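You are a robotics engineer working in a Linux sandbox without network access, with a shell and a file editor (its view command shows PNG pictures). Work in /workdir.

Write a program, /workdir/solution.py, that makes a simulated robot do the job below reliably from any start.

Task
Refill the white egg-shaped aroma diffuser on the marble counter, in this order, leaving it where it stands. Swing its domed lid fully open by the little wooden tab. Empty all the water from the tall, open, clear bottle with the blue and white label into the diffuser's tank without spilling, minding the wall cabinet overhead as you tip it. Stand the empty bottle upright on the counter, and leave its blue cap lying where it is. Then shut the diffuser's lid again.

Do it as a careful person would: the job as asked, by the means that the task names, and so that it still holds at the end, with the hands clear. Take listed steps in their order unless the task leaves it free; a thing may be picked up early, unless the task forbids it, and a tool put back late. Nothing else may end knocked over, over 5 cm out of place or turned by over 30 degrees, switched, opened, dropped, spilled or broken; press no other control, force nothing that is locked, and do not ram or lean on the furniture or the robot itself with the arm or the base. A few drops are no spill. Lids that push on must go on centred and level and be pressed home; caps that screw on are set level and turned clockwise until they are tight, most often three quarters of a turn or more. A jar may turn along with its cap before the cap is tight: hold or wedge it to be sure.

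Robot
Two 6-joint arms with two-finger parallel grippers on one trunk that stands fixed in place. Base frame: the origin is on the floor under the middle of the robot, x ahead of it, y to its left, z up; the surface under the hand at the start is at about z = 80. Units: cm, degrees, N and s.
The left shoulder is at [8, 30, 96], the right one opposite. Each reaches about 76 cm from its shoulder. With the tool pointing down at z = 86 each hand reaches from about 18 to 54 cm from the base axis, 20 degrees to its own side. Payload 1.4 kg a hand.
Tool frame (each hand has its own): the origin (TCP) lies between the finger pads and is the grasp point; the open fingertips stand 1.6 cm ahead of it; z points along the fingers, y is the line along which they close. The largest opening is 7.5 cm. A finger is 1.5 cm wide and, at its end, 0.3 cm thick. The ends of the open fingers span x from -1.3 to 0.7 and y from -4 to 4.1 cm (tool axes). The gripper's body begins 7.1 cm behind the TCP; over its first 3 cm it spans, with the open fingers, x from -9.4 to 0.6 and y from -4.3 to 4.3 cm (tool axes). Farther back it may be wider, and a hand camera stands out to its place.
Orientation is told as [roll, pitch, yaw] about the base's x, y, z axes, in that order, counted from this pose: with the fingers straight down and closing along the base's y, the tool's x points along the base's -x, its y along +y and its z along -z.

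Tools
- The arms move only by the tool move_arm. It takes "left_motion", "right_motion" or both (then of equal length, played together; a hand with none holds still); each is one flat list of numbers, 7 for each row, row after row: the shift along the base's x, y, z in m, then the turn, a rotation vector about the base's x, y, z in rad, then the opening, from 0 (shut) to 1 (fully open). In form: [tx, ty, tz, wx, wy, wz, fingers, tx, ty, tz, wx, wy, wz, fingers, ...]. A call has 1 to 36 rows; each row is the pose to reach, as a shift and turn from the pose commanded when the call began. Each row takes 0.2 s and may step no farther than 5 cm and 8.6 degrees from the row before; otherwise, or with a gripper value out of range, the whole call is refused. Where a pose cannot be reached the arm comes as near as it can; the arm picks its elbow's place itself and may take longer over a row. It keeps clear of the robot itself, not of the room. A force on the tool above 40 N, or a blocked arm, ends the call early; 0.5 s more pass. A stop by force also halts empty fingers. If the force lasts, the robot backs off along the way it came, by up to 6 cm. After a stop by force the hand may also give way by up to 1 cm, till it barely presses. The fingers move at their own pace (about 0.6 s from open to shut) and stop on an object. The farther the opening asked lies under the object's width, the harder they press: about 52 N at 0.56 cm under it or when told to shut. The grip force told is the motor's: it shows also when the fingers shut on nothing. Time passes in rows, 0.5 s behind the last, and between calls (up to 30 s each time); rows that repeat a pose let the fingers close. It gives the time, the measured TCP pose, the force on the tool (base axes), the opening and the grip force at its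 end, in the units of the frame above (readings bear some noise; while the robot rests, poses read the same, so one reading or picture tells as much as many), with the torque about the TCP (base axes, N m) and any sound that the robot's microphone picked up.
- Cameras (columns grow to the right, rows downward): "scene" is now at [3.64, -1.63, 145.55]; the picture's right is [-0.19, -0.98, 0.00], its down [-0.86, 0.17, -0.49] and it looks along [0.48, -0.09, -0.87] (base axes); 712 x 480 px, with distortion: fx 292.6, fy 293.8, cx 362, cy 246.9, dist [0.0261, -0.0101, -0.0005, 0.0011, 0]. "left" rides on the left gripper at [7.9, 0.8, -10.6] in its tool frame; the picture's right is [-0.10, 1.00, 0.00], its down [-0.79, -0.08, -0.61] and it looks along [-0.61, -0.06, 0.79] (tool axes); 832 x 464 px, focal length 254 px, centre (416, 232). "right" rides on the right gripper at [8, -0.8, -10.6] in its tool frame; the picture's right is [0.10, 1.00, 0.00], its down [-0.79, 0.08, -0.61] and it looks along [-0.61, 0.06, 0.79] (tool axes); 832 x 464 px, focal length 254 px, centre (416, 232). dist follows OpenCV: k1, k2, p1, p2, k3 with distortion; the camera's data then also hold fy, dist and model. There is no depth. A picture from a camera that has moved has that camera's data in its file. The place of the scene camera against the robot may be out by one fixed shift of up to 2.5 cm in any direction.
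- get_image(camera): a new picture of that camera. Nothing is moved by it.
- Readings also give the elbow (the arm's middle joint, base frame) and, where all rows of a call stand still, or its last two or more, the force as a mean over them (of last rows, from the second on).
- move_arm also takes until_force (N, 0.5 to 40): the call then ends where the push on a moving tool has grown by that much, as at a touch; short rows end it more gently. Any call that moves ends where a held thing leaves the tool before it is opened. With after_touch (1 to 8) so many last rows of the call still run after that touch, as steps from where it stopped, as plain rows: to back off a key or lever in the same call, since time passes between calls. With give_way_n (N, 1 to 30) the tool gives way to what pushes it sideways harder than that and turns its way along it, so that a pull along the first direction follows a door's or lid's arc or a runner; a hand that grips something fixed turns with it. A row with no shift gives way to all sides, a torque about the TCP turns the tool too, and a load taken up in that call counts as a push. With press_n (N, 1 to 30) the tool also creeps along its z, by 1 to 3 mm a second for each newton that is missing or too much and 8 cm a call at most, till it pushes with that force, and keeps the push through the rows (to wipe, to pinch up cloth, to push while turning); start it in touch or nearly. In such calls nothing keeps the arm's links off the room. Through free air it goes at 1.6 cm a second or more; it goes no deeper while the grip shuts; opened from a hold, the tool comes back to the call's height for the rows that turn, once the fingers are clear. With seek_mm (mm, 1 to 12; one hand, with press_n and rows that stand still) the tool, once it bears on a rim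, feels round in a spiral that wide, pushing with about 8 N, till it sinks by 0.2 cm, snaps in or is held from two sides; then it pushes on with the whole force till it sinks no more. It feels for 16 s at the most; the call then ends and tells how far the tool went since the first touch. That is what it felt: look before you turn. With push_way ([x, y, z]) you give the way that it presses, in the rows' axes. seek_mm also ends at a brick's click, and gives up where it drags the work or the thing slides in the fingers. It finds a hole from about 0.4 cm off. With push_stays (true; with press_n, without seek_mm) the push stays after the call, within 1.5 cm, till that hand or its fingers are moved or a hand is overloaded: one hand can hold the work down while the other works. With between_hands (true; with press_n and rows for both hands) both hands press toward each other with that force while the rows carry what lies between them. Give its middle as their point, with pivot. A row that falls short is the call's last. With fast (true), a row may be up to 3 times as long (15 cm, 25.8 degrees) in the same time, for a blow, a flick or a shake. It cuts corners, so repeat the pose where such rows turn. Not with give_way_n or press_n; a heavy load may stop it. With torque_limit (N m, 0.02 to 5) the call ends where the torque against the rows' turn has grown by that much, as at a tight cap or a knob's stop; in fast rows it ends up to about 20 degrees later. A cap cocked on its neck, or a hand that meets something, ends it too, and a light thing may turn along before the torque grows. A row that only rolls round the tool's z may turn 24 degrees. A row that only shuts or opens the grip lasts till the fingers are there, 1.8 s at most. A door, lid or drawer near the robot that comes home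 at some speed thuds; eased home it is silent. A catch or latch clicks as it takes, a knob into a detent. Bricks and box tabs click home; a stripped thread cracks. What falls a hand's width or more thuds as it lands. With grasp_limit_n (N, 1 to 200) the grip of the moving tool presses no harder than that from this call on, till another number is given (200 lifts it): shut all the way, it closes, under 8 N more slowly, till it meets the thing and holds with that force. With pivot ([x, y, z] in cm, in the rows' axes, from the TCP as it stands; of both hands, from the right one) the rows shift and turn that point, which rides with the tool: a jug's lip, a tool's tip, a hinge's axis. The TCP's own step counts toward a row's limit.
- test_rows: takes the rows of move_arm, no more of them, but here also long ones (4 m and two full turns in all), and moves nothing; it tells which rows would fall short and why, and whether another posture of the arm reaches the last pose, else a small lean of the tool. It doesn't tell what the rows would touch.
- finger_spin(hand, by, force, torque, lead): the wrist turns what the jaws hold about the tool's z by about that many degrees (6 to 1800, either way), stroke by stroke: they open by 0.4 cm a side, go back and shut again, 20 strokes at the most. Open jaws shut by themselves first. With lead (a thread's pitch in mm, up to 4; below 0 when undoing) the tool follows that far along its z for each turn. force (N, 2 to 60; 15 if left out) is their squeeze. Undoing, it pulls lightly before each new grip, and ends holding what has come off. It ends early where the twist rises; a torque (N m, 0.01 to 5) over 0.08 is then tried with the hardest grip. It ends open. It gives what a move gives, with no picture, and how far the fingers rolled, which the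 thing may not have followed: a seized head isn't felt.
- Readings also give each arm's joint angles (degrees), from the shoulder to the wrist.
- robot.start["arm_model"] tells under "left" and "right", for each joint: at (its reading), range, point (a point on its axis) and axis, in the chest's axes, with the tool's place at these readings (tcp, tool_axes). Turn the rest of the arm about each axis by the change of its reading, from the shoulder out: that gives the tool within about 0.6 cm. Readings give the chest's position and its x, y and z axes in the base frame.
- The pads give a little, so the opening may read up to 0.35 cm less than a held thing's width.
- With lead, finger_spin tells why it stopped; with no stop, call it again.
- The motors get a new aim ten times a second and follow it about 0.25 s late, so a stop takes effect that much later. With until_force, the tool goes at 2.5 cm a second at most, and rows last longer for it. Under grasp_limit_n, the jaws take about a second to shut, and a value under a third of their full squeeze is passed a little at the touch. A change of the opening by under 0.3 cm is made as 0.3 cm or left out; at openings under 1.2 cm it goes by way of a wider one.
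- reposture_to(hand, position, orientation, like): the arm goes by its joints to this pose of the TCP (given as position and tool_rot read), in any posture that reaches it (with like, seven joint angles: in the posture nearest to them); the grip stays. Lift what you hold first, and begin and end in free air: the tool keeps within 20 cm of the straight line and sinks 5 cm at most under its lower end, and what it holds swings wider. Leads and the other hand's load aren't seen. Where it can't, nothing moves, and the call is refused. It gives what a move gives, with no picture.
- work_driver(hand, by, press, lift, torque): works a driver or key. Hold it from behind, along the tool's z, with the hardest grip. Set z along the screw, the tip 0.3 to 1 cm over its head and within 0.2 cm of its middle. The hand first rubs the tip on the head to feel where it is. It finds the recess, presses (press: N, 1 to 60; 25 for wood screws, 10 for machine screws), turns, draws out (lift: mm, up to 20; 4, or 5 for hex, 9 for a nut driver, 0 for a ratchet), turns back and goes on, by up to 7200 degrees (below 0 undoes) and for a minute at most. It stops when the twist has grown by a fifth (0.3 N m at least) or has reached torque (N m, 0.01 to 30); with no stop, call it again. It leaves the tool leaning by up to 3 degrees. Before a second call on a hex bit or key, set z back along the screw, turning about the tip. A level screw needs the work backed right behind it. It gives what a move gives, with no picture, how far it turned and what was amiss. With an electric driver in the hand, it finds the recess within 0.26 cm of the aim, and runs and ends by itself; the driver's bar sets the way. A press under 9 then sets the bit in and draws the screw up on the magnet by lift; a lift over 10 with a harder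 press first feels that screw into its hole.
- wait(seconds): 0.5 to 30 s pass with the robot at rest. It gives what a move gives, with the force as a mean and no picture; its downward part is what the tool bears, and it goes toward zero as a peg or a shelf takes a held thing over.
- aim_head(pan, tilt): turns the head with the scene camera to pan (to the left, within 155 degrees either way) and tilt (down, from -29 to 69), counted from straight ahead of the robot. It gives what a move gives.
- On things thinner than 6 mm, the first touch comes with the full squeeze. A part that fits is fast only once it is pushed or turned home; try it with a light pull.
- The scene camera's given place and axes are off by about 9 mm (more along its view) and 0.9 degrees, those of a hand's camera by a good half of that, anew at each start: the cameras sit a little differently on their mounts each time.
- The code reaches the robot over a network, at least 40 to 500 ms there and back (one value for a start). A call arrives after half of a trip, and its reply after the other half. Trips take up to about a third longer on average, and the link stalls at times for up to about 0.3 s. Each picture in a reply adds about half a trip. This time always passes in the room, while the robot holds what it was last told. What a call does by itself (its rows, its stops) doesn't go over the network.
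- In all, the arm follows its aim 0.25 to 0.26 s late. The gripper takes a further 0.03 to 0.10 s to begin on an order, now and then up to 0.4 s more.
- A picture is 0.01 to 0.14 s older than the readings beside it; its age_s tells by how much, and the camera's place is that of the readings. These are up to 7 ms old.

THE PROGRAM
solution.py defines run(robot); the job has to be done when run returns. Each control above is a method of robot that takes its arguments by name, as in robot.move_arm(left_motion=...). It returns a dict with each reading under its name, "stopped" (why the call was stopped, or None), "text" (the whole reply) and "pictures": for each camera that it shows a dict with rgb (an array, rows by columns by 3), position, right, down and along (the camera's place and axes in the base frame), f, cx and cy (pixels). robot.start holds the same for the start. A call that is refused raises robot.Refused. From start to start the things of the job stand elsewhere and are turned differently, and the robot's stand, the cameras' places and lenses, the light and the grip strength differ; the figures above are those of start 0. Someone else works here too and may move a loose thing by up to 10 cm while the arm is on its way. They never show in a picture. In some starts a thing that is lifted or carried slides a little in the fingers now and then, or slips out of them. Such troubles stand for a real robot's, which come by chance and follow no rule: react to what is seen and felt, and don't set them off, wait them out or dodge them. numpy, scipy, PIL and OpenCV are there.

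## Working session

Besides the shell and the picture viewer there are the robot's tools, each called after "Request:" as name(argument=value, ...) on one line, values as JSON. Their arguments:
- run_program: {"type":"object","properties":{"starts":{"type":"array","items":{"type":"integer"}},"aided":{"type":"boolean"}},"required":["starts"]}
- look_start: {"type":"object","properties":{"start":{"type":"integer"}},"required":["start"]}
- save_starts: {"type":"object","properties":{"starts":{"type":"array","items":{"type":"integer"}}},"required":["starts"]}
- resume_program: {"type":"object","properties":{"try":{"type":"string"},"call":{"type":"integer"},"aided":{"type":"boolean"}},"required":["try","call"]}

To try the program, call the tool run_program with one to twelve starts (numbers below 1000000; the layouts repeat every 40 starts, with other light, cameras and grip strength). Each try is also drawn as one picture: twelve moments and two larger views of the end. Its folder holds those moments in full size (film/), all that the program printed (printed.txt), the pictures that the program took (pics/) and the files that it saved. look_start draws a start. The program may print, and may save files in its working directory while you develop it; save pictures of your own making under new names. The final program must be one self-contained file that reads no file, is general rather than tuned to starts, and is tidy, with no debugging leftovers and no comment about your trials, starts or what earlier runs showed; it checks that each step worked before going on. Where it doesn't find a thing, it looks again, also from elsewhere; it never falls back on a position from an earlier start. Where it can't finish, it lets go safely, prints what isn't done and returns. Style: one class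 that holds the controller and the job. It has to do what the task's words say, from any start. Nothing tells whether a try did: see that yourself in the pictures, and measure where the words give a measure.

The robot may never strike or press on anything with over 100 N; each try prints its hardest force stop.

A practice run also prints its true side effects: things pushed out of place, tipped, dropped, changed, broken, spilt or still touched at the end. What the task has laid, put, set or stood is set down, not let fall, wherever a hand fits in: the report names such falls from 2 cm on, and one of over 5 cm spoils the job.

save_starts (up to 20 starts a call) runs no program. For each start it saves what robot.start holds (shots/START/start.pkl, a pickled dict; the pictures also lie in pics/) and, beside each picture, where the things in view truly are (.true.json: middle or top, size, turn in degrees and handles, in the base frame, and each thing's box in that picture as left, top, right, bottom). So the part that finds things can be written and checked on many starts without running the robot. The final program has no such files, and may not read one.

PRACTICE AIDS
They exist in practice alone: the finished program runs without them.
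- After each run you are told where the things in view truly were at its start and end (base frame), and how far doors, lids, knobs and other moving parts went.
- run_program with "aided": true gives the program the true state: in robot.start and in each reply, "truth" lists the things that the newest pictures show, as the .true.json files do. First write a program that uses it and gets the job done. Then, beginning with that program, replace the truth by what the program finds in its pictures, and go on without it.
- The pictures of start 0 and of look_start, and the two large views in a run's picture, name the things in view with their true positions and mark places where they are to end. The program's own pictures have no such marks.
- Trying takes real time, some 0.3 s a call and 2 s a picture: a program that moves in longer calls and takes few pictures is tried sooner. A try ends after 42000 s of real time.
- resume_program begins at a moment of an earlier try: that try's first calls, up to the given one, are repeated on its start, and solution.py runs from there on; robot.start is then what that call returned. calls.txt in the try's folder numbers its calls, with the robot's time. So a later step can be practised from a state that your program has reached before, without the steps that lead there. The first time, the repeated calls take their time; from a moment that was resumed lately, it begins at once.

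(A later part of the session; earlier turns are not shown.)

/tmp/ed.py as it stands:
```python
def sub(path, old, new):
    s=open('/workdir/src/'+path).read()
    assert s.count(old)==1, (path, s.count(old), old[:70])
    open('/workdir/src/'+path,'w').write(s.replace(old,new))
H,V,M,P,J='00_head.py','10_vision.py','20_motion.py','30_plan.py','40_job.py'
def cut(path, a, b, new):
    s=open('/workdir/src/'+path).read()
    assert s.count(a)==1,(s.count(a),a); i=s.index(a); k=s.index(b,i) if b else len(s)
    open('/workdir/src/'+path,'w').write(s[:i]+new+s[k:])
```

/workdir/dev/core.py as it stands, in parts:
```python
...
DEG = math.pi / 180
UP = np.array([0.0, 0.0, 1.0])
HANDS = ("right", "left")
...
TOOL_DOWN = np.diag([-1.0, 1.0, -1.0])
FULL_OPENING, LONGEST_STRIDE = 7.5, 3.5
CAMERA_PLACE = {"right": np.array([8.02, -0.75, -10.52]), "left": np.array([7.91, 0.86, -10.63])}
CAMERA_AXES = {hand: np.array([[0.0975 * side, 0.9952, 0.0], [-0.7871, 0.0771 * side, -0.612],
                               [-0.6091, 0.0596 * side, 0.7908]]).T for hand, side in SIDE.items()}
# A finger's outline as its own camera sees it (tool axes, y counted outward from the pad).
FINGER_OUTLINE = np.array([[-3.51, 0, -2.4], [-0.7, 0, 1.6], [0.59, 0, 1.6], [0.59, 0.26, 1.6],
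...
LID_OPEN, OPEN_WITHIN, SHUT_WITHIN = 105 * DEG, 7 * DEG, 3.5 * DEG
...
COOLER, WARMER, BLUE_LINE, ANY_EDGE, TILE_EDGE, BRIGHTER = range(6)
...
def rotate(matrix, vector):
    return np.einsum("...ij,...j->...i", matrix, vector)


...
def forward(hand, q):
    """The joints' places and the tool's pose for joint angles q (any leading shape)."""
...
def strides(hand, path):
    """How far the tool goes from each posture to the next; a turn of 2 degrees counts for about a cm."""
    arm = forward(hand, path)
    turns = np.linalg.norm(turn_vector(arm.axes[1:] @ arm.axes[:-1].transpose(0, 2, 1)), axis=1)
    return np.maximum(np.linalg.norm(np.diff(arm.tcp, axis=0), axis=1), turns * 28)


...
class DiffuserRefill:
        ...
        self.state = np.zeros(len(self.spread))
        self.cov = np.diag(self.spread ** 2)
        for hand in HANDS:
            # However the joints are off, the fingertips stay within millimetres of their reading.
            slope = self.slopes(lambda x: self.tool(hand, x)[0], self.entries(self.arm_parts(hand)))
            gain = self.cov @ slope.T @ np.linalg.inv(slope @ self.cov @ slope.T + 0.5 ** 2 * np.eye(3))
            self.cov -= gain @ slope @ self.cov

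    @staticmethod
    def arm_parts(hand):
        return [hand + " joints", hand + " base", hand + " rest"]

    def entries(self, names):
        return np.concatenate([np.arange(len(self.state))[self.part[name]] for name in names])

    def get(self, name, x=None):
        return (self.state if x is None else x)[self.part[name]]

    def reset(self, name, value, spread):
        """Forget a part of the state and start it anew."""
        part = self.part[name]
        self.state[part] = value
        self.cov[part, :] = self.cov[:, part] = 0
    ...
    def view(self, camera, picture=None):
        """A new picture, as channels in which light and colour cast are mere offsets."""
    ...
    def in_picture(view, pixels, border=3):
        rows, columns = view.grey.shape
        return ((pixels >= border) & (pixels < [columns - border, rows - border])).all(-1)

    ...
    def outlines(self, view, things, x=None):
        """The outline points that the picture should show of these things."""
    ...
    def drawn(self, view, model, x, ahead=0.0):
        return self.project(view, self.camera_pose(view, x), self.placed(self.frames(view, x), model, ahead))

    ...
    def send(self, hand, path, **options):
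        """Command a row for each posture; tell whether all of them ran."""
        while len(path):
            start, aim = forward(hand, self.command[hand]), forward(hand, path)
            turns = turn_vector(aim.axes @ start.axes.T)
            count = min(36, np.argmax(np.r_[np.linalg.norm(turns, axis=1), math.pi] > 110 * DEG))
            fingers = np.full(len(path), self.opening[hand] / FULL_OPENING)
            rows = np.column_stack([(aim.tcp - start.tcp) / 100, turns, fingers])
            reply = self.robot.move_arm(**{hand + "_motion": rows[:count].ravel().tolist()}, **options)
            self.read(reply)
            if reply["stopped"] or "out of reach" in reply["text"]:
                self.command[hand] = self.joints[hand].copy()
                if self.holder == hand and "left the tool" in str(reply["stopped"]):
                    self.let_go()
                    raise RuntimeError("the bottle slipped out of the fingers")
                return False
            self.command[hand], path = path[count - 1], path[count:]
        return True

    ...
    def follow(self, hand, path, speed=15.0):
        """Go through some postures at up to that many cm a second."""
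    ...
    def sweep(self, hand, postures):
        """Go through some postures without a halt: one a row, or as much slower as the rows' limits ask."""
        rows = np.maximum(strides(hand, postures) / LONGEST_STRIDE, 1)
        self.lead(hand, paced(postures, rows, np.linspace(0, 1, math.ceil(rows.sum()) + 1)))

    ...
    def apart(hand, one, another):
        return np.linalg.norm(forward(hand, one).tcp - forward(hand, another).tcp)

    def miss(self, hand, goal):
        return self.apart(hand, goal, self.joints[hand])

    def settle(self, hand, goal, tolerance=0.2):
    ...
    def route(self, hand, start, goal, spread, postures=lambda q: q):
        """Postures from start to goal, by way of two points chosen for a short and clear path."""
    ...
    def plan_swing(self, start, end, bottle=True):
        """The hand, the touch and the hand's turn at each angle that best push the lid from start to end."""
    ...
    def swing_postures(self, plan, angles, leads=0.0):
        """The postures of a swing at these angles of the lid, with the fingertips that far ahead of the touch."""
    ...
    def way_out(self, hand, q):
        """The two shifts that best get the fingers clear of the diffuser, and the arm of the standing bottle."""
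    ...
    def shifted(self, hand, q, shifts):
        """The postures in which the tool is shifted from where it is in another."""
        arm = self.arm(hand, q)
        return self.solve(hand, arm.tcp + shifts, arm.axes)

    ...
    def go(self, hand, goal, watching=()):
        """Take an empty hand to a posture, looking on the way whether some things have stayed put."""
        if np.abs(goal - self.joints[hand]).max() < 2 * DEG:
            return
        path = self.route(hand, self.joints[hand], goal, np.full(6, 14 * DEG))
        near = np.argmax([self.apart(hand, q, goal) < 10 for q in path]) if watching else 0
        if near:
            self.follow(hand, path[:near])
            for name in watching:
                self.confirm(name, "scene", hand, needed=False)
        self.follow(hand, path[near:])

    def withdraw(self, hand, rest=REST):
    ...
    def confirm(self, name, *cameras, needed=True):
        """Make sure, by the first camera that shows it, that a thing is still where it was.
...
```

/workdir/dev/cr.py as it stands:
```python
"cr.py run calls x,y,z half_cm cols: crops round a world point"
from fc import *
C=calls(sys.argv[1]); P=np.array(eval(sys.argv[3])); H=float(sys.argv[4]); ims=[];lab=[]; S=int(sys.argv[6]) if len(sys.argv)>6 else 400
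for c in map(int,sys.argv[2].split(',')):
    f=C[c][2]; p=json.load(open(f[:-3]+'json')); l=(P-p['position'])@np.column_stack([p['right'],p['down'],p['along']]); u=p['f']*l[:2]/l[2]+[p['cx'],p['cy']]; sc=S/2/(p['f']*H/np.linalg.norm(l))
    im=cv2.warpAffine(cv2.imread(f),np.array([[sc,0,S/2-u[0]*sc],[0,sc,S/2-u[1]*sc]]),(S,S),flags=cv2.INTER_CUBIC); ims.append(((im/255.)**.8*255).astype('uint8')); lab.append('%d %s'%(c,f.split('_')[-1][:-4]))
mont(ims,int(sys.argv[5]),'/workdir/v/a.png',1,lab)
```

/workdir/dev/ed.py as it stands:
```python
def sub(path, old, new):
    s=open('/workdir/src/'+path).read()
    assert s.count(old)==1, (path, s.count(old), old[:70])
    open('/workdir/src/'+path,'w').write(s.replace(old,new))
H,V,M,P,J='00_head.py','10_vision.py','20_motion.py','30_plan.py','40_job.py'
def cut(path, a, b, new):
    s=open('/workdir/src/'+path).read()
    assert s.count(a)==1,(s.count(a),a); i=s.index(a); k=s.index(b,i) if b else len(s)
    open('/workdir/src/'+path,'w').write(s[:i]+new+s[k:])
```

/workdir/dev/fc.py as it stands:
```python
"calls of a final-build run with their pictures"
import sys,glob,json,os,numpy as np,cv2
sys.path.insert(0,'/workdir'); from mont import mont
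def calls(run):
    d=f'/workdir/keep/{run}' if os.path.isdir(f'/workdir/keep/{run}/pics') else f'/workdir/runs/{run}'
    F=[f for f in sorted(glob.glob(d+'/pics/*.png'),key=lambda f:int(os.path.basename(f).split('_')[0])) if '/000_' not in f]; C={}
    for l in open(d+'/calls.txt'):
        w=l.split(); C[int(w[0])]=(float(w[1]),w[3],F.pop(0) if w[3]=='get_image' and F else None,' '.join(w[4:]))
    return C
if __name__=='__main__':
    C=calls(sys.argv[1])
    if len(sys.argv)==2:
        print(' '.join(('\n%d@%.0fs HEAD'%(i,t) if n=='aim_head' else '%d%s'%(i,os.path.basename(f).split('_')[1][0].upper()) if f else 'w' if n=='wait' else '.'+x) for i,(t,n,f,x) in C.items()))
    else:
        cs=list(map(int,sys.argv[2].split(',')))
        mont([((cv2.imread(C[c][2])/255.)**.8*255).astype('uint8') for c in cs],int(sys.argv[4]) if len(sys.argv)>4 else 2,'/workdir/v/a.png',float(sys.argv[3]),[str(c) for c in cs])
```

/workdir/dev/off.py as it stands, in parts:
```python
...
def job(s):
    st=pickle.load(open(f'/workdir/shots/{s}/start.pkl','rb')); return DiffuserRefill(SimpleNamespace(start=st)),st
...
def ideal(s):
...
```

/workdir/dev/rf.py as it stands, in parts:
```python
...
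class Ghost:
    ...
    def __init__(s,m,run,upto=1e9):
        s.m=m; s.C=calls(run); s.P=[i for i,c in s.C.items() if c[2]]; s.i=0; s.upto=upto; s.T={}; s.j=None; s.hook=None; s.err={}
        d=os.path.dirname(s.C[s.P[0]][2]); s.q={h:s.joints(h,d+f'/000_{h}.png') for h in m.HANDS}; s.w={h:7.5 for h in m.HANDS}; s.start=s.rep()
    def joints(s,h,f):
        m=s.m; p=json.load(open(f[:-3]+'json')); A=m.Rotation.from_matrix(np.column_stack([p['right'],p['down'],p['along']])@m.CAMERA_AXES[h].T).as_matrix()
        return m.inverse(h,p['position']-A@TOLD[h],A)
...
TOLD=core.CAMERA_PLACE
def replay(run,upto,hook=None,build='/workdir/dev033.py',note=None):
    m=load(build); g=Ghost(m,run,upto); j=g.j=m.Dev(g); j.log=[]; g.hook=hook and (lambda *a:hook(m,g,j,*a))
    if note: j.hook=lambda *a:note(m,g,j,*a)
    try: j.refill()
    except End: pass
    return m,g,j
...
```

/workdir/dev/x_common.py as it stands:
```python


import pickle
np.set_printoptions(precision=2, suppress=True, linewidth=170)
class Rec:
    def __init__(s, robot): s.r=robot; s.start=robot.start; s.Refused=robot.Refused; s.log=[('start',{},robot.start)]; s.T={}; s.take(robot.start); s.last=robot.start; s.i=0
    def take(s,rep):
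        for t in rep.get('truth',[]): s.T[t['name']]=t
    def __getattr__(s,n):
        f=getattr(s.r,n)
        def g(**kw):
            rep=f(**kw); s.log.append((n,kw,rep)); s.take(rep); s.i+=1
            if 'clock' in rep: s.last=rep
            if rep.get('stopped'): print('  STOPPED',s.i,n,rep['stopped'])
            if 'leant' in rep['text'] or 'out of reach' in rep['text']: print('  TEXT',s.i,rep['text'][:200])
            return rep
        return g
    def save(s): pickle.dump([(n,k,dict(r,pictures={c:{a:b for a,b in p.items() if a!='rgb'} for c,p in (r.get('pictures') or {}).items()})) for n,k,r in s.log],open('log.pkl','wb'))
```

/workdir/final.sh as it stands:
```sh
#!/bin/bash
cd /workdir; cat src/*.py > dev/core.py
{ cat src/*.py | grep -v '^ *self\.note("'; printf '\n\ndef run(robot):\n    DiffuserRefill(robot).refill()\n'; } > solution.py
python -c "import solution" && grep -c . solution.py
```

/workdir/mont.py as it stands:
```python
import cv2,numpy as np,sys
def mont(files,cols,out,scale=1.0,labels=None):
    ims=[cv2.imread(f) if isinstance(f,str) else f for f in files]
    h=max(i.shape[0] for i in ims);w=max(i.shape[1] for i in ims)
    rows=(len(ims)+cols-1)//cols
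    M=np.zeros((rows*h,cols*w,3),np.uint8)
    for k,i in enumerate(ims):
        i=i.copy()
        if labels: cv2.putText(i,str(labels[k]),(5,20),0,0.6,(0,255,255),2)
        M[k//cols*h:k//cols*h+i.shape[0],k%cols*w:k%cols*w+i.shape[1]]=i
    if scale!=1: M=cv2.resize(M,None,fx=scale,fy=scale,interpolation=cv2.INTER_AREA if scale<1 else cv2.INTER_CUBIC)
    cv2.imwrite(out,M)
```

View /workdir/v/a.png

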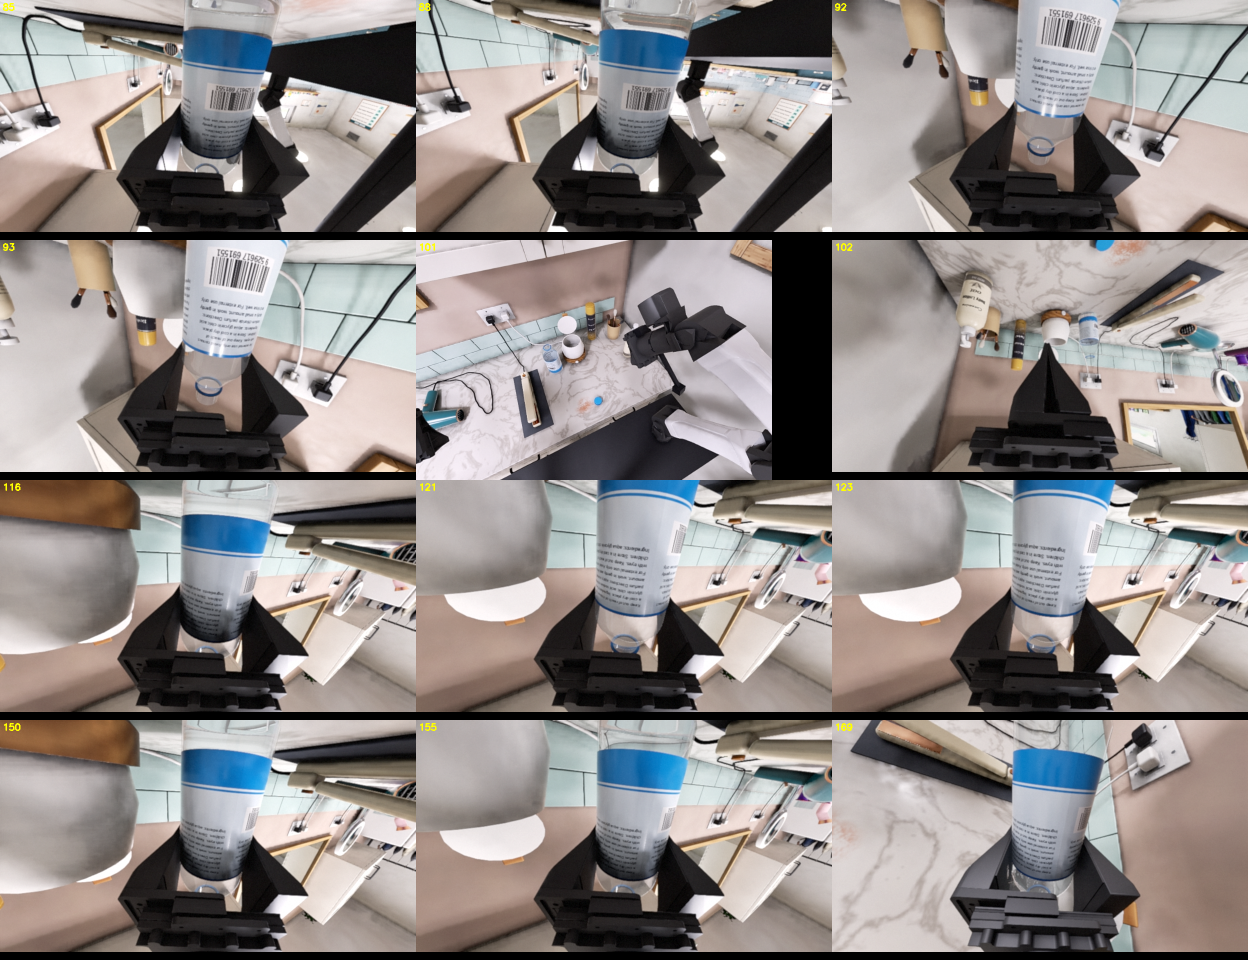

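```bash
cd /workdir && export OMP_NUM_THREADS=1 && cp -r src src_038 && cat src/*.py dev/x_common.py dev/x3.py > dev038.py && cd dev && sed -i "s#build='/workdir/dev033.py'#build='/workdir/dev038.py'#" rf.py && timeout 550 python rf.py 038_start171 204 0 | grep -v "track\|search\|mask" | sed 's/mountR.*lag/lag/' | cut -c1-200 | head -120
```

```text
Traceback (most recent call last):
  File "/workdir/dev/rf.py", line 57, in <module>
    m,g,j=replay(sys.argv[1],int(sys.argv[2]),note=note)
          ~~~~~~^^^^^^^^^^^^^^^^^^^^^^^^^^^^^^^^^^^^^^^^
  File "/workdir/dev/rf.py", line 50, in replay
    try: j.refill()
         ~~~~~~~~^^
  File "/workdir/dev038.py", line 1587, in refill
    self.attempt(self.draw_back)
    ~~~~~~~~~~~~^^^^^^^^^^^^^^^^
  File "/workdir/dev038.py", line 1600, in attempt
    step(*arguments)
    ~~~~^^^^^^^^^^^^
  File "/workdir/dev038.py", line 1328, in draw_back
    self.search_fingers(self.view(hand, self.robot.start["pictures"].get(hand)))
                                        ~~~~~~~~~~~~~~~~^^^^^^^^^^^^
KeyError: 'pictures'
```

```bash
cd /workdir/dev && export OMP_NUM_THREADS=1 && sed -i "s#s.start=s.rep()\$#s.start=s.rep(); s.start['pictures']={h:pic(d+f'/000_{h}.png') for h in m.HANDS}#" rf.py && timeout 550 python rf.py 038_start171 204 0 > /tmp/r171.txt; grep -v "track\|search\|mask" /tmp/r171.txt | sed 's/mountR.*lag/lag/' | cut -c1-170 | awk -F'[][]' '$2<=146' | head -90
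```

```text
Setback: the bottle can't be poured as it is held.
The diffuser is refilled and shut, and the bottle stands on the counter.
[12]    D [ 66.89 -14.51  -0.12  -1.01  -1.7   33.4 ] lag {'r': [-0.0, 0.0, 0.1], 'l': [0.1, 0.1, -0.2]}
[12] survey r 0 lid /0 D / [ 66.9 -14.5] B / [36.7 -1.3 89.4] 0 w 0.0  sag0.0 wall 75.8 -50.5
[12] plan right 1 2.9 [[-24.0, 8.0, -60.0], [-40.0, 8.0, -24.0]]
[18] REUSED 18
[20]    D [ 66.91 -14.08  -0.18  -0.99  -1.62  33.27] lag {'r': [-0.0, 0.2, -0.3]}
[20] close in r 0 lid /0 D / [ 66.9 -14.1] B / [36.7 -1.  89.4] 0 w 7.5 miss [-0.  0.  0.] sag0.0 
[27]    D [ 66.91 -14.09  -0.19  -1.06  -1.67  33.15] lag {'r': [2.9, -1.5, -0.2]}
[27] close in r 0 lid /0 D / [ 66.9 -14.1] B / [36.7 -1.  89.4] 0 w 7.5 miss [ 2.9 -1.5 -0.2] sag0.0 
[34]    D [ 66.07 -14.06  -0.19  -1.05  -1.66  33.15] lag {'r': [0.9, -1.3, -0.2]}
[34] close in r 0 lid /0 D / [ 66.1 -14.1] B / [36.7 -1.  89.4] 0 w 7.5 miss [ 1.7 -1.3 -0.1] sag0.0 
[34] REUSED 33
[39] SKIPPED 40
[41]    D [ 66.07 -14.06  -0.19  -1.05  -1.66  33.15] lag {'r': [1.4, -0.9, -2.5]} seen -2 0.00 true None
[46]    D [ 66.07 -14.06  -0.19  -1.05  -1.66  33.15] lag {'r': [0.5, -1.2, -2.7]} seen -2 0.00 true None
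[50]    D [ 66.07 -14.06  -0.19  -1.05  -1.66  33.15] lag {'r': [1.1, -0.7, -2.5]} seen -2 0.00 true None
[54]    D [ 66.07 -14.06  -0.19  -1.05  -1.66  33.15] lag {'r': [1.4, -0.4, -2.3]} seen 108 0.04 true None
[58]    D [ 66.07 -14.06  -0.19  -1.05  -1.66  33.15] lag {'r': [1.7, -0.2, -1.9]} seen 38 0.17 true None
[62]    D [ 66.07 -14.06  -0.19  -1.05  -1.66  33.15] lag {'r': [1.6, 0.0, -1.5]} seen 52 0.55 true None
[66]    D [ 66.07 -14.06  -0.19  -1.05  -1.66  33.15] lag {'r': [1.8, -0.1, -1.2]} seen 64 0.73 true None
[70]    D [ 66.07 -14.06  -0.19  -1.05  -1.66  33.15] lag {'r': [1.6, 0.1, -0.7]} seen 76 0.85 true None
[74]    D [ 66.07 -14.06  -0.19  -1.05  -1.66  33.15] lag {'r': [1.8, 0.3, -0.4]} seen 86 0.89 true None
[78]    D [ 66.07 -14.06  -0.19  -1.05  -1.66  33.15] lag {'r': [1.5, 0.2, -0.0]} seen 92 0.55 true None
[82]    D [ 64.   -14.37  -0.16  -1.42  -0.86  26.6 ] lag {'r': [29.7, 11.7, -2.2]}
[82] survey r 0 lid /100 D / [ 64.  -14.4] B / [36.5 -1.  89.4] 0 w 0.0  sag0.0 wall 75.6 -51.0
[82] plan right 8.3 (array([7.4, 0. , 2.4]), [92.0, 7.0, 1.5])
[90] REUSED 90
[90] REUSED 89
[90]    D [ 64.09 -14.47  -0.17  -1.38  -0.85  26.58] lag {'r': [-10.1, -23.5, 15.0]}
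[90] close in r 0 lid /102 D / [ 64.1 -14.5] B / [36.5 -1.  89.4] 0 w 7.5 miss [ 0.  0. -0.] sag0.0 
[90] REUSED 90
[90] REUSED 89
[90]    D [ 64.11 -14.48  -0.17  -1.4   -0.86  26.6 ] lag {}
[90] close in r 0 lid /102 D / [ 64.1 -14.5] B / [36.5 -1.  89.4] 0 w 7.5 miss [ 0.  0. -0.] sag0.0 
[90] REUSED 90
[90] REUSED 89
[90] REUSED 90
[90] REUSED 89
[90]    D [ 64.14 -14.48  -0.18  -1.43  -0.88  26.68] lag {}
[90] lifted r 0 lid /103 D / [ 64.1 -14.5] B / [36.4 -1.  89.5] 0 w 6.6  sag0.0 
[90] REUSED 90
[90] REUSED 89
[90] plan  34.2 [[-10.0, -30.0, 2.2, -0.8], [-32.2, -40.3, 1.4, 0.8], [-30.3, -40.0, 1.4, 0.8], [-30.0, -40.0, 2.4, 1.0], [-30.0, -40.0, 4.4, 1.6]]
[90] REUSED 90
[90] REUSED 89
[90] REUSED 90
[90] REUSED 89
[90] REUSED 90
[90] REUSED 89
[90] down r 0 lid /103 D / [ 64.2 -14.5] B / [36.5 -1.  89. ] 0 w 6.6  sag0.0 
[90] REUSED 90
[90] REUSED 89
[90]    D [ 64.18 -14.5   -0.18  -1.47  -0.89  26.73] lag {}
[90] stood r 0 lid /103 D / [ 64.2 -14.5] B / [36.4 -1.  89.4] 0 w 7.5  sag0.0 
[90] SETBACK the bottle can't be poured as it is held
[90] REUSED 89
[90] REUSED 90
[91]    D [ 64.22 -14.51  -0.2   -1.52  -0.92  26.9 ] lag {'l': [0.7, 4.9, -3.0]}
[91] survey r 0 lid /103 D / [ 64.2 -14.5] B / [36.4 -1.  89.4] 0 w 0.0  sag0.0 wall 75.5 -51.0
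[91] plan right 7.5 (array([7.4, 0. , 2.4]), [84.0, 7.0, 1.5])
[101]    D [ 64.18 -14.54  -0.17  -1.53  -0.91  26.7 ] lag {'r': [-0.1, 0.1, -0.1]}
[101] close in r 0 lid /103 D / [ 64.2 -14.5] B / [36.5 -1.  89.4] 0 w 7.5 miss [-0.3  0.  -0.1] sag0.0 
[103]    D [ 64.18 -14.54  -0.17  -1.54  -0.92  26.7 ] lag {'r': [-0.2, 0.2, -0.1]}
[103] close in r 0 lid /103 D / [ 64.2 -14.5] B / [36.5 -1.  89.4] 0 w 7.5 miss [-0.2  0.2 -0.1] sag0.0 
[110]    D [ 64.19 -14.54  -0.17  -1.55  -0.93  26.76] lag {'r': [0.0, -0.0, 0.0]}
[110] lifted r 0 lid /103 D / [ 64.2 -14.5] B / [36.5 -0.9 93.3] 0 w 6.6  sag0.0 
[111] plan  4.7 [[-20.0, -20.0, 1.0, -0.8], [-40.0, -40.0, 0.0, 0.0], [-50.0, -30.0, 0.0, 0.0], [-40.0, -40.0, 1.0, 0.0], [-30.0, -40.0, 4.0, 1.6]]
[118]    D [ 64.13 -14.53  -0.16  -1.37  -0.77  26.16] lag {'r': [-0.2, 0.2, -0.8]}
[118] pour r 44 lid /103 D / [ 64.1 -14.5] B / [60.8 -3.3 95.5] 44 w 6.6 miss [0. 0. 0.] sag0.9 
[123]    D [ 64.1  -14.48  -0.15  -1.25  -0.61  25.95] lag {'r': [0.1, -0.1, 0.7]}
[123] pour r 68 lid /103 D / [ 64.1 -14.5] B / [61.8 -3.6 95. ] 68 w 6.6 miss [0. 0. 0.] sag0.9 
[123]    D [ 64.1  -14.48  -0.15  -1.25  -0.61  25.95] lag {}
[123] pour r 127 lid /103 D / [ 64.1 -14.5] B / [ 63.2  -7.2 102.7] 129 w 6.6 miss [ 0.   0.  -0.8] sag0.9 
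[136] down r 0 lid /103 D / [ 64.1 -14.5] B / [36.5 -1.  89. ] 0 w 6.6  sag0.9 
[140]    D [ 64.03 -14.52  -0.13  -1.29  -0.6   25.83] lag {'r': [-0.3, -0.1, -0.4]}
[140] stood r 0 lid /103 D / [ 64.  -14.5] B / [36.7 -1.  89.4] 0 w 7.5  sag0.0 
[146]    D [ 64.02 -14.49  -0.13  -1.25  -0.56  25.81] lag {'r': [0.5, -5.1, -2.7], 'l': [0.7, 4.9, -3.0]}
[146] survey r 0 lid /103 D / [ 64.  -14.5] B / [36.6 -1.  89.4] 0 w 0.0  sag0.0 wall 75.3 -50.5
[146] plan right (2.0, 0.0) 0 0.7 [[-32.0, 24.0, 12.0], [-32.0, 24.0, 12.0]]
numpy/_core/fromnumeric.py:3860: RuntimeWarning: Mean of empty slice.
  return _methods._mean(a, axis=axis, dtype=dtype,
numpy/_core/_methods.py:144: RuntimeWarning: invalid value encountered in divide
  ret = ret.dtype.type(ret / rcount)
```

```bash
cd /workdir/dev && export OMP_NUM_THREADS=1 && python cr.py 038_start171 20,27,34,41,46,50,54,62,70,78,82,91,18,25,32,39,45,49 "[66,-13,90]" 13 6 230
```

```text
(no output)
```

View /workdir/v/a.png

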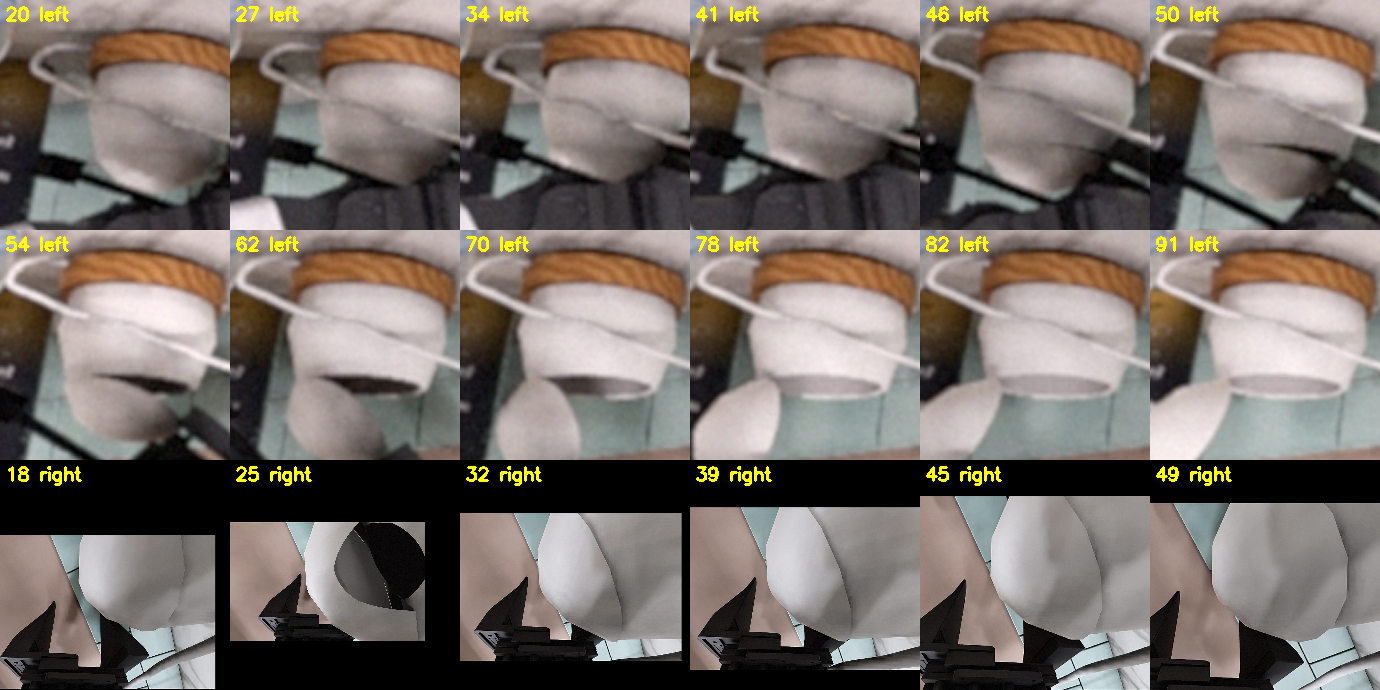

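```bash
cd /workdir/dev && export OMP_NUM_THREADS=1 && awk -F'[][]' '$2>=12 && $2<=34' /tmp/r171.txt | grep "track\|mountR" | cut -c1-220; cat ro2.py
```

```text
[12] track scene bottle 95/113 
[12] track scene diffuser 33/35 
[12] track right diffuser 38/42 
[12] track left diffuser 51/52 
[12] track scene diffuser 34/37 
[12] track right diffuser 35/41 
[12] track left diffuser 52/53 
[12]    D [ 66.89 -14.51  -0.12  -1.01  -1.7   33.4 ] mountR [-0.43 -0.22  0.94 -0.02 -0.21 -0.29] jR [ 0.  -0.1 -0.2 -1.7 -1.8  0.1] lag {'r': [-0.0, 0.0, 0.1], 'l': [0.1, 0.1, -0.2]}
[15] track scene bottle 93/112 
[16] track scene diffuser 21/22 
[18] track right diffuser 20/20 
[18] track right diffuser 10/10 NO
[19] track scene diffuser 5/8 NO
[20] track left diffuser 33/33 
[20]    D [ 66.91 -14.08  -0.18  -0.99  -1.62  33.27] mountR [-0.39 -0.23  0.93 -0.03 -0.39 -0.33] jR [-1.2  0.4 -0.2 -1.6 -3.2 -0.8] lag {'r': [-0.0, 0.2, -0.3]}
[25] track right diffuser 4/4 NO
[26] track scene diffuser 5/6 NO
[27] track left diffuser 31/31 
[27]    D [ 66.91 -14.09  -0.19  -1.06  -1.67  33.15] mountR [-0.39 -0.23  0.93 -0.03 -0.39 -0.33] jR [-1.2  0.4 -0.2 -1.7 -3.2 -0.8] lag {'r': [2.9, -1.5, -0.2]}
[32] track right diffuser 6/6 NO
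[33] track scene diffuser 4/4 NO
[34] track left diffuser 32/32 
[34]    D [ 66.07 -14.06  -0.19  -1.05  -1.66  33.15] mountR [-0.39 -0.23  0.93 -0.02 -0.38 -0.33] jR [-1.2  0.4 -0.2 -1.7 -3.2 -0.8] lag {'r': [0.9, -1.3, -0.2]}
"ro2.py run calls: overlay from a ghost replay"
from rf import *
run=sys.argv[1]; C=list(map(int,sys.argv[2].split(','))); I={}
def hook(m,g,j,what,cam):
    if what=='pic' and g.i in C:
        v=m.SimpleNamespace(camera=cam,picture=pic(g.C[g.i][2])); pose=j.camera_pose(v)
        o,A=j.lid(); tab=m.TAB_MIDDLE+m.TAB_HALF*m.grid([-1,1],[-1,1],[-1,1]).reshape(-1,3); d,D=j.diffuser()
        c=j.project(v,pose,d+14*m.UP); h=int(v.picture['f']*14/np.linalg.norm(d+14*m.UP-pose[0])); sc=220/h
        M=np.array([[sc,0,220-c[0]*sc],[0,sc,220-c[1]*sc]]); im=cv2.warpAffine(np.ascontiguousarray(v.picture['rgb'][...,::-1]),M,(440,440),flags=cv2.INTER_CUBIC); im=((im/255.)**.65*255).astype('uint8')
        f,B=j.bottle()
        P=[(tab@A.T+o,(255,0,255)),(m.revolve(m.DOME_PROFILE)@A.T+o,(0,0,255)),(m.circle(4.63,11,24)@D.T+d,(0,200,0)),(m.circle(5.9,3.6,24)@D.T+d,(0,200,0)),(np.vstack([m.circle(1.5,17.3,12),m.circle(3.39,11.45,24),m.circle(3.39,4.12,24)])@B.T+f,(0,128,255))]+[(m.FINGERTIP_POINTS@j.tool(hd)[1].T+j.tool(hd)[0],(0,255,255)) for hd in m.HANDS]
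        for p,col in P:
            for u in j.project(v,pose,p): cv2.circle(im,tuple((M@[*u,1]).round().astype(int).tolist()),1,col,-1)
        I[g.i]=im
        for hd in m.HANDS:
            t,R=j.tool(hd); l=(t+R@m.FINGERTIP-o)@A
            if np.linalg.norm(l)<25: print(g.i,cam,hd,'tip in lid',l,'gap %.2f'%j.from_lid(t+m.FINGERTIP_POINTS@R.T).min(),'lid %.0f'%(j.get('lid')[0]/m.DEG),'mount',j.get(hd+' mount')[:3])
replay(run,max(C),hook)
mont([I[c] for c in C if c in I],3,'/workdir/v/a.png',1,[str(c) for c in C if c in I])
```

```bash
cd /workdir/dev && export OMP_NUM_THREADS=1 && timeout 550 python ro2.py 038_start171 18,25,32,39,45,49 2>&1 | tail -8; sed -n 13,48p ../runs/038_start171/calls.txt | grep move | tr '\n' ';'; for r in 029_start91 034_start131; do grep " close in\| plan " ../runs/$r/notes.txt | head -5 | cut -c1-230; grep " survey" ../runs/$r/notes.txt | cut -c1-70; done
```

```text
18 right right tip in lid [ 6.03 -0.11 15.78] gap 2.96 lid 0 mount [-0.43 -0.22  0.94]
25 right right tip in lid [ 6.28 -4.38 13.49] gap 0.93 lid 0 mount [-0.39 -0.23  0.93]
32 right right tip in lid [ 4.8  -3.08 13.66] gap 0.05 lid 0 mount [-0.39 -0.23  0.93]
39 right right tip in lid [ 4.77 -2.98 13.51] gap -0.06 lid 0 mount [-0.39 -0.23  0.93]
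45 right right tip in lid [ 3.57 -2.76 13.36] gap -0.22 lid 10 mount [-0.39 -0.23  0.93]
49 right right tip in lid [ 4.09 -2.67 13.52] gap 0.42 lid 21 mount [-0.39 -0.23  0.93]
13 21.3 s move_arm;14 26.6 s move_arm;17 29.8 s move_arm;21 32.7 s move_arm;22 34.1 s move_arm;23 35.5 s move_arm;24 36.9 s move_arm;28 39.5 s move_arm;29 41.1 s move_arm;30 42.5 s move_arm;31 43.9 s move_arm;35 46.5 s move_arm;36 48.0 s move_arm;37 49.3 s move_arm;38 50.7 s move_arm;42 53.8 s move_arm;43 55.4 s move_arm;47 58.0 s move_arm;[12] plan right None 1 3.1 [[-24.0, 16.0, -48.0], [-40.0, 8.0, -24.0]]
[24] close in r 0 lid 0.1 /0 D [65.8, -13.9, 85.5] 0 / [ 66.5 -13.7] B [36.1, -1.0, 89.4] 0 / [36.6 -0.9 89.4] 0 w 7.49 miss [ 0.1  0.  -0.1] sag0.2 
[26] close in r 0 lid 0.0 /0 D [65.8, -13.9, 85.5] 0 / [ 66.4 -13.7] B [36.1, -1.0, 89.4] 0 / [36.6 -1.  89.4] 0 w 7.49 miss [-0.   0.3 -0.1] sag0.2 
[31] close in r 0 lid 0.5 /0 D [65.8, -13.9, 85.5] 0 / [ 66.4 -13.7] B [36.1, -1.0, 89.4] 0 / [36.6 -1.  89.4] 0 w 7.49 miss [0.  0.1 0. ] sag0.3 
[80] plan right 7.8 (array([7.4, 0. , 2.4]), [84.0, 7.0, 1.5])
[12] survey r 0 lid -0.0 /0 D [65.8, -13.9, 85.5] 0 / [ 66.8 -14.1] B 
[80] survey r 0 lid 105.0 /103 D [65.8, -13.9, 85.5] 0 / [ 66.4 -13.7]
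[134] survey r 0 lid 105.0 /104 D [65.8, -13.9, 85.5] 0 / [ 66.1 -13.9
[192] survey r 0 lid -0.0 /1 D [65.8, -13.9, 85.5] 0 / [ 66.1 -13.9] B
[12] plan right None 1 3.2 [[-24.0, 16.0, -48.0], [-40.0, 8.0, -24.0]]
[24] close in r 0 lid -0.0 /0 D [65.8, -13.9, 85.5] 0 / [ 66.7 -13.9] B [36.1, -1.0, 89.4] 0 / [36.8 -1.  89.4] 0 w 7.49 miss [ 0.1  0.3 -0. ] sag0.4 
[26] close in r 0 lid 0.3 /0 D [65.8, -13.9, 85.5] 0 / [ 66.7 -14. ] B [36.1, -1.0, 89.4] 0 / [36.9 -1.1 89.4] 0 w 7.49 miss [-0.   0.2 -0. ] sag0.4 
[75] plan right 7.8 (array([7.4, 0. , 2.4]), [84.0, 7.0, 1.5])
[83] close in r 0 lid 105.0 /103 D [65.8, -13.9, 85.5] 0 / [ 66.7 -13.9] B [36.1, -1.0, 89.4] 0 / [36.7 -1.  89.4] 0 w 7.49 miss [ 0.1 -0.   0.1] sag0.3 
[12] survey r 0 lid -0.0 /0 D [65.8, -13.9, 85.5] 0 / [ 67.1 -14.2] B 
[75] survey r 0 lid 105.0 /103 D [65.8, -13.9, 85.5] 0 / [ 66.7 -13.8]
[141] survey r 0 lid 105.0 /104 D [65.8, -13.9, 85.5] 0 / [ 66.5 -14. 
[198] survey r 0 lid -0.0 /1 D [65.8, -13.9, 85.5] 0 / [ 66.5 -14.1] B
```

View /workdir/v/a.png

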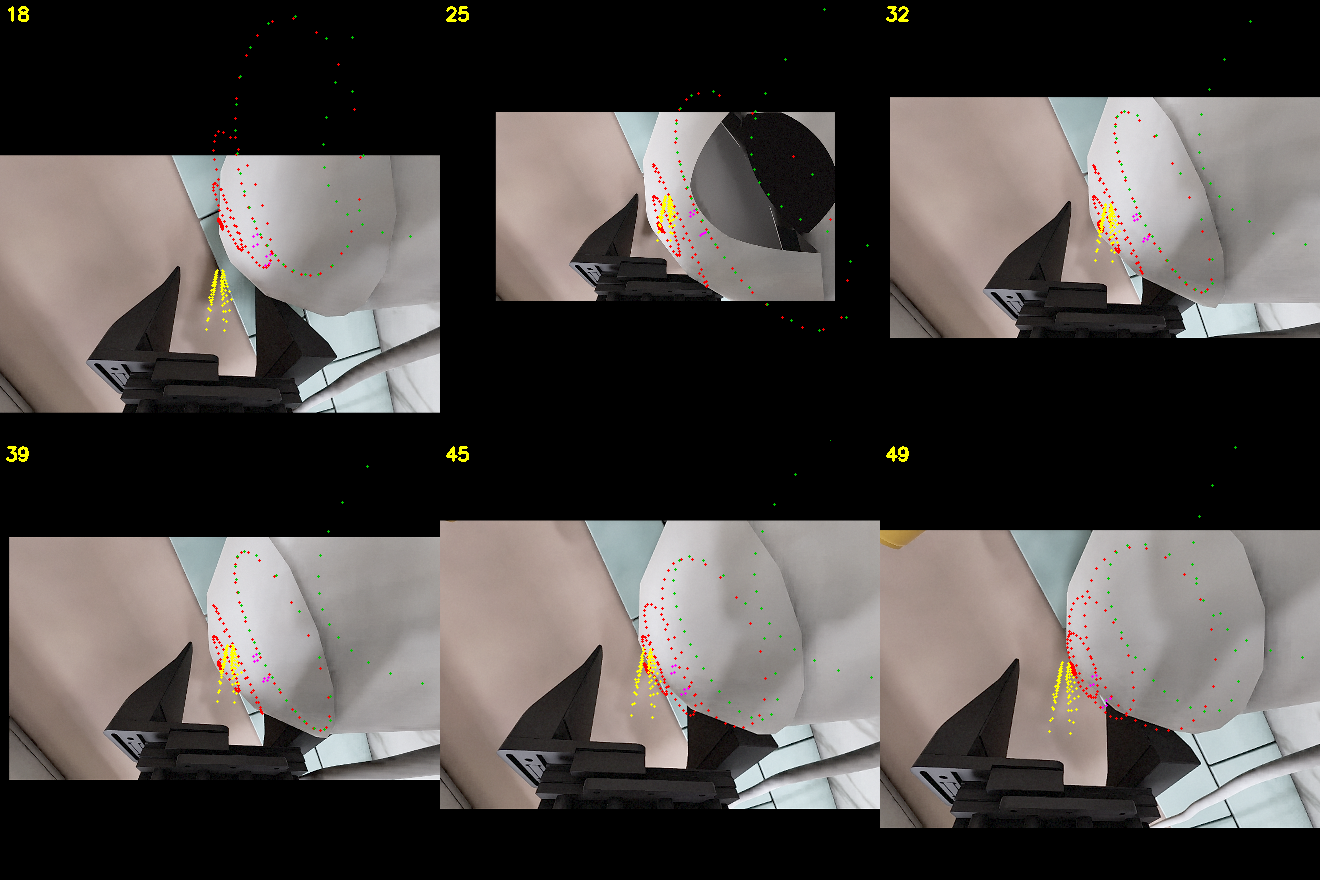

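```bash
cd /workdir/dev && export OMP_NUM_THREADS=1 && cat > k9.py <<'E'
"coloured diffuser points in the hand's camera along the way to the lid"
from off import *
for s in map(int,sys.argv[1:]):
    j,T=ideal(s); st=job(s)[1]; out=[]
    for h in HANDS: j.opening[h]=j.width[h]=0
    plan=j.plan_swing(0.,LID_OPEN); h=plan.hand; j.opening[h]=j.width[h]=plan.opening
    q=j.swing_postures(plan,[0.],-.5)[0]; near,far=j.way_out(h,q); goal=j.shifted(h,q,far)
    path=j.route(h,j.joints[h],goal,np.full(6,14*DEG)); v=j.view(h,st['pictures'][h])
    def count(q):
        j.joints[h]=q; m=j.outlines(v,('diffuser',)); i=j.in_picture(v,j.drawn(v,m,j.state))
        return '%2d+%2d+%2d'%(((m.kind!=ANY_EDGE)&(m.frame!='tab')&i).sum(),((m.frame=='tab')&i).sum(),((m.kind==ANY_EDGE)&i).sum())
    print('%2d %s%+d'%(s,h[0],plan.finger),' | '.join(count(path[np.argmax([j.apart(h,p,goal)<d for p in path])]) for d in (22,15,10,.01)),'|',count(q),flush=True)
E
(python k9.py 1 11 12 19 24 25 27 28 33 38 & python k9.py 0 2 5 6 7 13 14 15 16 22; wait) | sort -n
```

```text
 0 r+0 39+16+23 | 50+19+30 | 60+23+39 | 87+34+58 | 109+33+63
 1 r-1 55+ 9+27 | 77+14+38 | 42+22+33 | 18+32+40 | 27+ 0+68
 2 r+0 38+ 0+19 | 52+ 3+23 | 62+14+25 | 89+33+52 | 101+39+61
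 5 r+0  0+21+18 | 13+27+19 | 74+33+19 | 69+41+24 | 79+20+38
 6 l+0 51+17+32 | 60+20+37 | 71+23+43 | 59+39+46 | 80+23+65
 7 r+0 32+21+39 |  6+30+31 |  0+35+25 | 42+35+26 | 72+20+54
11 r+1 55+ 1+34 | 11+11+35 |  0+19+29 |  8+ 3+49 | 10+ 0+69
12 r+0 61+ 8+30 | 50+12+41 | 26+14+48 |  8+23+38 | 28+ 0+75
13 r+0 28+19+23 | 50+23+28 | 56+26+28 | 93+26+22 | 88+18+29
14 r+0 39+17+24 | 48+19+32 | 57+22+38 | 83+26+53 | 111+26+66
15 r+0 55+18+39 | 34+25+49 | 69+31+58 | 86+12+26 | 93+20+40
16 r+0 55+15+35 | 45+19+34 | 47+22+35 | 45+26+41 | 56+10+59
19 l+1 54+12+28 | 67+15+35 | 40+19+38 | 13+28+36 | 21+ 6+60
22 r+0 24+33+29 | 49+35+34 | 71+36+40 | 84+23+30 | 91+21+43
24 r+0 72+13+33 | 43+17+46 | 26+20+46 | 14+34+26 | 41+ 0+68
25 r-1  3+17+28 |  3+23+17 | 34+24+23 |  0+27+24 | 10+ 0+67
27 r+1 60+ 0+13 | 96+ 0+38 | 57+12+50 |  0+ 6+27 |  7+ 0+75
28 l+0 36+19+33 | 34+23+28 | 46+26+30 | 91+30+41 | 98+30+50
33 l+1 53+11+32 | 85+12+47 | 38+16+46 |  0+15+29 |  7+ 0+75
38 r+0 65+ 6+27 | 66+11+47 | 37+15+43 | 16+38+13 | 47+ 0+63
```

```bash
cd /workdir/dev && export OMP_NUM_THREADS=1 && python - <<'E'
from ed import *
sub(H,"FULL_OPENING, LONGEST_STRIDE = 7.5, 3.5\n","FULL_OPENING, BRISK_STRIDE, LONGEST_STRIDE = 7.5, 3.5, 4.15\n")
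sub(H,"""# A finger's outline as its own""","""# How far a hand's camera sees well, to either side and up or down, for each cm ahead.
CAMERA_FIELD = np.array([1.3, 0.7])
# A finger's outline as its own""")
sub(M,'''        """Command a row for each posture; tell whether all of them ran."""
''','''        """Command a row for each posture, or more where one would be too long; tell whether all of them ran."""
        path = np.vstack([self.command[hand], path])
        pieces = 1 + (strides(hand, path) // LONGEST_STRIDE).astype(int)
        path = np.vstack([np.linspace(last, q, count + 1)[1:] for last, q, count in zip(path, path[1:], pieces)])
''')
sub(M,"strides(hand, postures) / LONGEST_STRIDE","strides(hand, postures) / BRISK_STRIDE")
sub(J,'''        """Take an empty hand to a posture, looking on the way whether some things have stayed put."""
''','''        """Take an empty hand to a posture, looking on the way whether some things have stayed put.

        The last of these things is the one that the hand is bound for.
        """
''')
sub(J,"near = np.argmax([self.apart(hand, q, goal) < 10 for q in path]) if watching else 0","near = self.vantage(hand, path, watching[-1]) if watching else 0")
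sub(J,'self.confirm(name, "scene", hand, needed=False)\n        self.follow(hand, path[near:])\n','''self.confirm(name, hand, "scene", needed=False)
        self.follow(hand, path[near:])

    def vantage(self, hand, path, name):
        """Which posture of a path, about 10 cm short of its end, lets the hand's camera see a thing's coloured foot."""
        arm = self.arm(hand, path)
        foot = rotate(np.swapaxes(arm.axes, 1, 2), getattr(self, name)()[0] + 3 * UP - arm.tcp)
        sight = (foot - CAMERA_PLACE[hand]) @ CAMERA_AXES[hand]
        unseen = (np.abs(sight[:, :2]) > sight[:, 2:] * CAMERA_FIELD).any(1)
        left = np.linalg.norm(arm.tcp - arm.tcp[-1], axis=1)
        return np.argmin(np.maximum(left - 10, 4 * (10 - left)) + 20 * unseen)
''')
sub(M,'''    @staticmethod
    def apart(hand, one, another):
        return np.linalg.norm(forward(hand, one).tcp - forward(hand, another).tcp)

    def miss(self, hand, goal):
        return self.apart(hand, goal, self.joints[hand])
''','''    def miss(self, hand, goal):
        return np.linalg.norm(forward(hand, goal).tcp - forward(hand, self.joints[hand]).tcp)
''')
E
grep -n "apart" ../src/*.py; ../final.sh; python lint.py
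sed -i "s#' | '.join(count(path\[np.argmax.*flush=True)#count(path[max(j.vantage(h,path,'diffuser')-1,0)]),'at %.0f'%j.miss(h,goal),'|',count(goal),'|',count(q),flush=True)#" k9.py
(python k9.py $(seq 0 2 39) & python k9.py $(seq 1 2 39); wait) | sort -n
```

```text
1421
unused names {'_'}
unused defs {'run', '__init__'}
undefined {'trouble'}
attrs never read set()
self attrs undefined set()
long [] classes 1
 0 r+0 59+22+35 at 11 | 87+34+58 | 109+33+63
 1 r-1 77+14+38 at 14 | 18+32+40 | 27+ 0+68
 2 r+0 57+ 9+25 at 11 | 89+33+52 | 101+39+61
 3 r+0 48+20+26 at 11 | 90+34+60 | 113+26+67
 4 r+0 80+25+42 at 11 | 43+41+40 | 70+21+60
 5 r+0 74+33+19 at 9 | 69+41+24 | 79+20+38
 6 l+0 67+22+41 at 11 | 59+39+46 | 80+23+65
 7 r+0 59+18+35 at 25 | 42+35+26 | 72+20+54
 8 r+0 32+29+28 at 10 | 78+31+45 | 99+18+45
 9 r+0 18+24+23 at 11 | 54+16+31 | 72+27+39
10 r+0 57+18+54 at 11 | 73+25+60 | 65+17+57
11 r+1 65+ 1+31 at 23 |  8+ 3+49 | 10+ 0+69
12 r+0 60+10+37 at 16 |  8+23+38 | 28+ 0+75
13 r+0 55+26+28 at 11 | 93+26+22 | 88+18+29
14 r+0 57+22+36 at 10 | 83+26+53 | 111+26+66
15 r+0 59+30+55 at 10 | 86+12+26 | 93+20+40
16 r+0 55+15+35 at 22 | 45+26+41 | 56+10+59
17 r+0 70+21+41 at 11 | 84+35+43 | 95+21+38
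18 r+0 56+18+34 at 11 | 76+30+55 | 75+18+60
19 l+1 63+15+38 at 13 | 13+28+36 | 21+ 6+60
20 r+0 53+25+36 at 11 | 92+36+63 | 108+34+65
21 r+0 52+20+36 at 11 | 69+13+34 | 89+28+46
22 r+0 72+36+40 at 11 | 84+23+30 | 91+21+43
23 r+0 67+24+47 at 11 | 111+39+66 | 110+36+71
24 r+0 62+15+40 at 17 | 14+34+26 | 41+ 0+68
25 r-1 38+12+24 at 30 |  0+27+24 | 10+ 0+67
26 r+0 52+ 0+25 at 10 | 71+31+41 | 90+28+46
27 r+1 93+11+48 at 11 |  0+ 6+27 |  7+ 0+75
28 l+0 56+17+33 at 27 | 91+30+41 | 98+30+50
29 r+0  4+14+19 at 29 | 47+30+42 | 53+15+56
30 r+0 66+22+39 at 11 | 99+35+65 | 111+33+68
31 r+0 58+22+39 at 11 | 97+25+70 | 84+23+57
32 r+0 53+21+31 at 11 | 85+31+57 | 111+25+65
33 l+1 77+12+49 at 14 |  0+15+29 |  7+ 0+75
34 r+0 33+31+27 at 11 | 82+30+53 | 100+15+55
35 r+0 65+22+38 at 12 | 93+38+63 | 107+26+62
36 r+0 60+20+42 at 11 | 80+32+60 | 82+18+64
37 r+0 65+29+42 at 25 | 111+53+73 | 98+32+53
38 r+0 66+11+47 at 14 | 16+38+13 | 47+ 0+63
39 r+0 59+57+54 at 10 | 62+ 8+28 | 71+27+38
```

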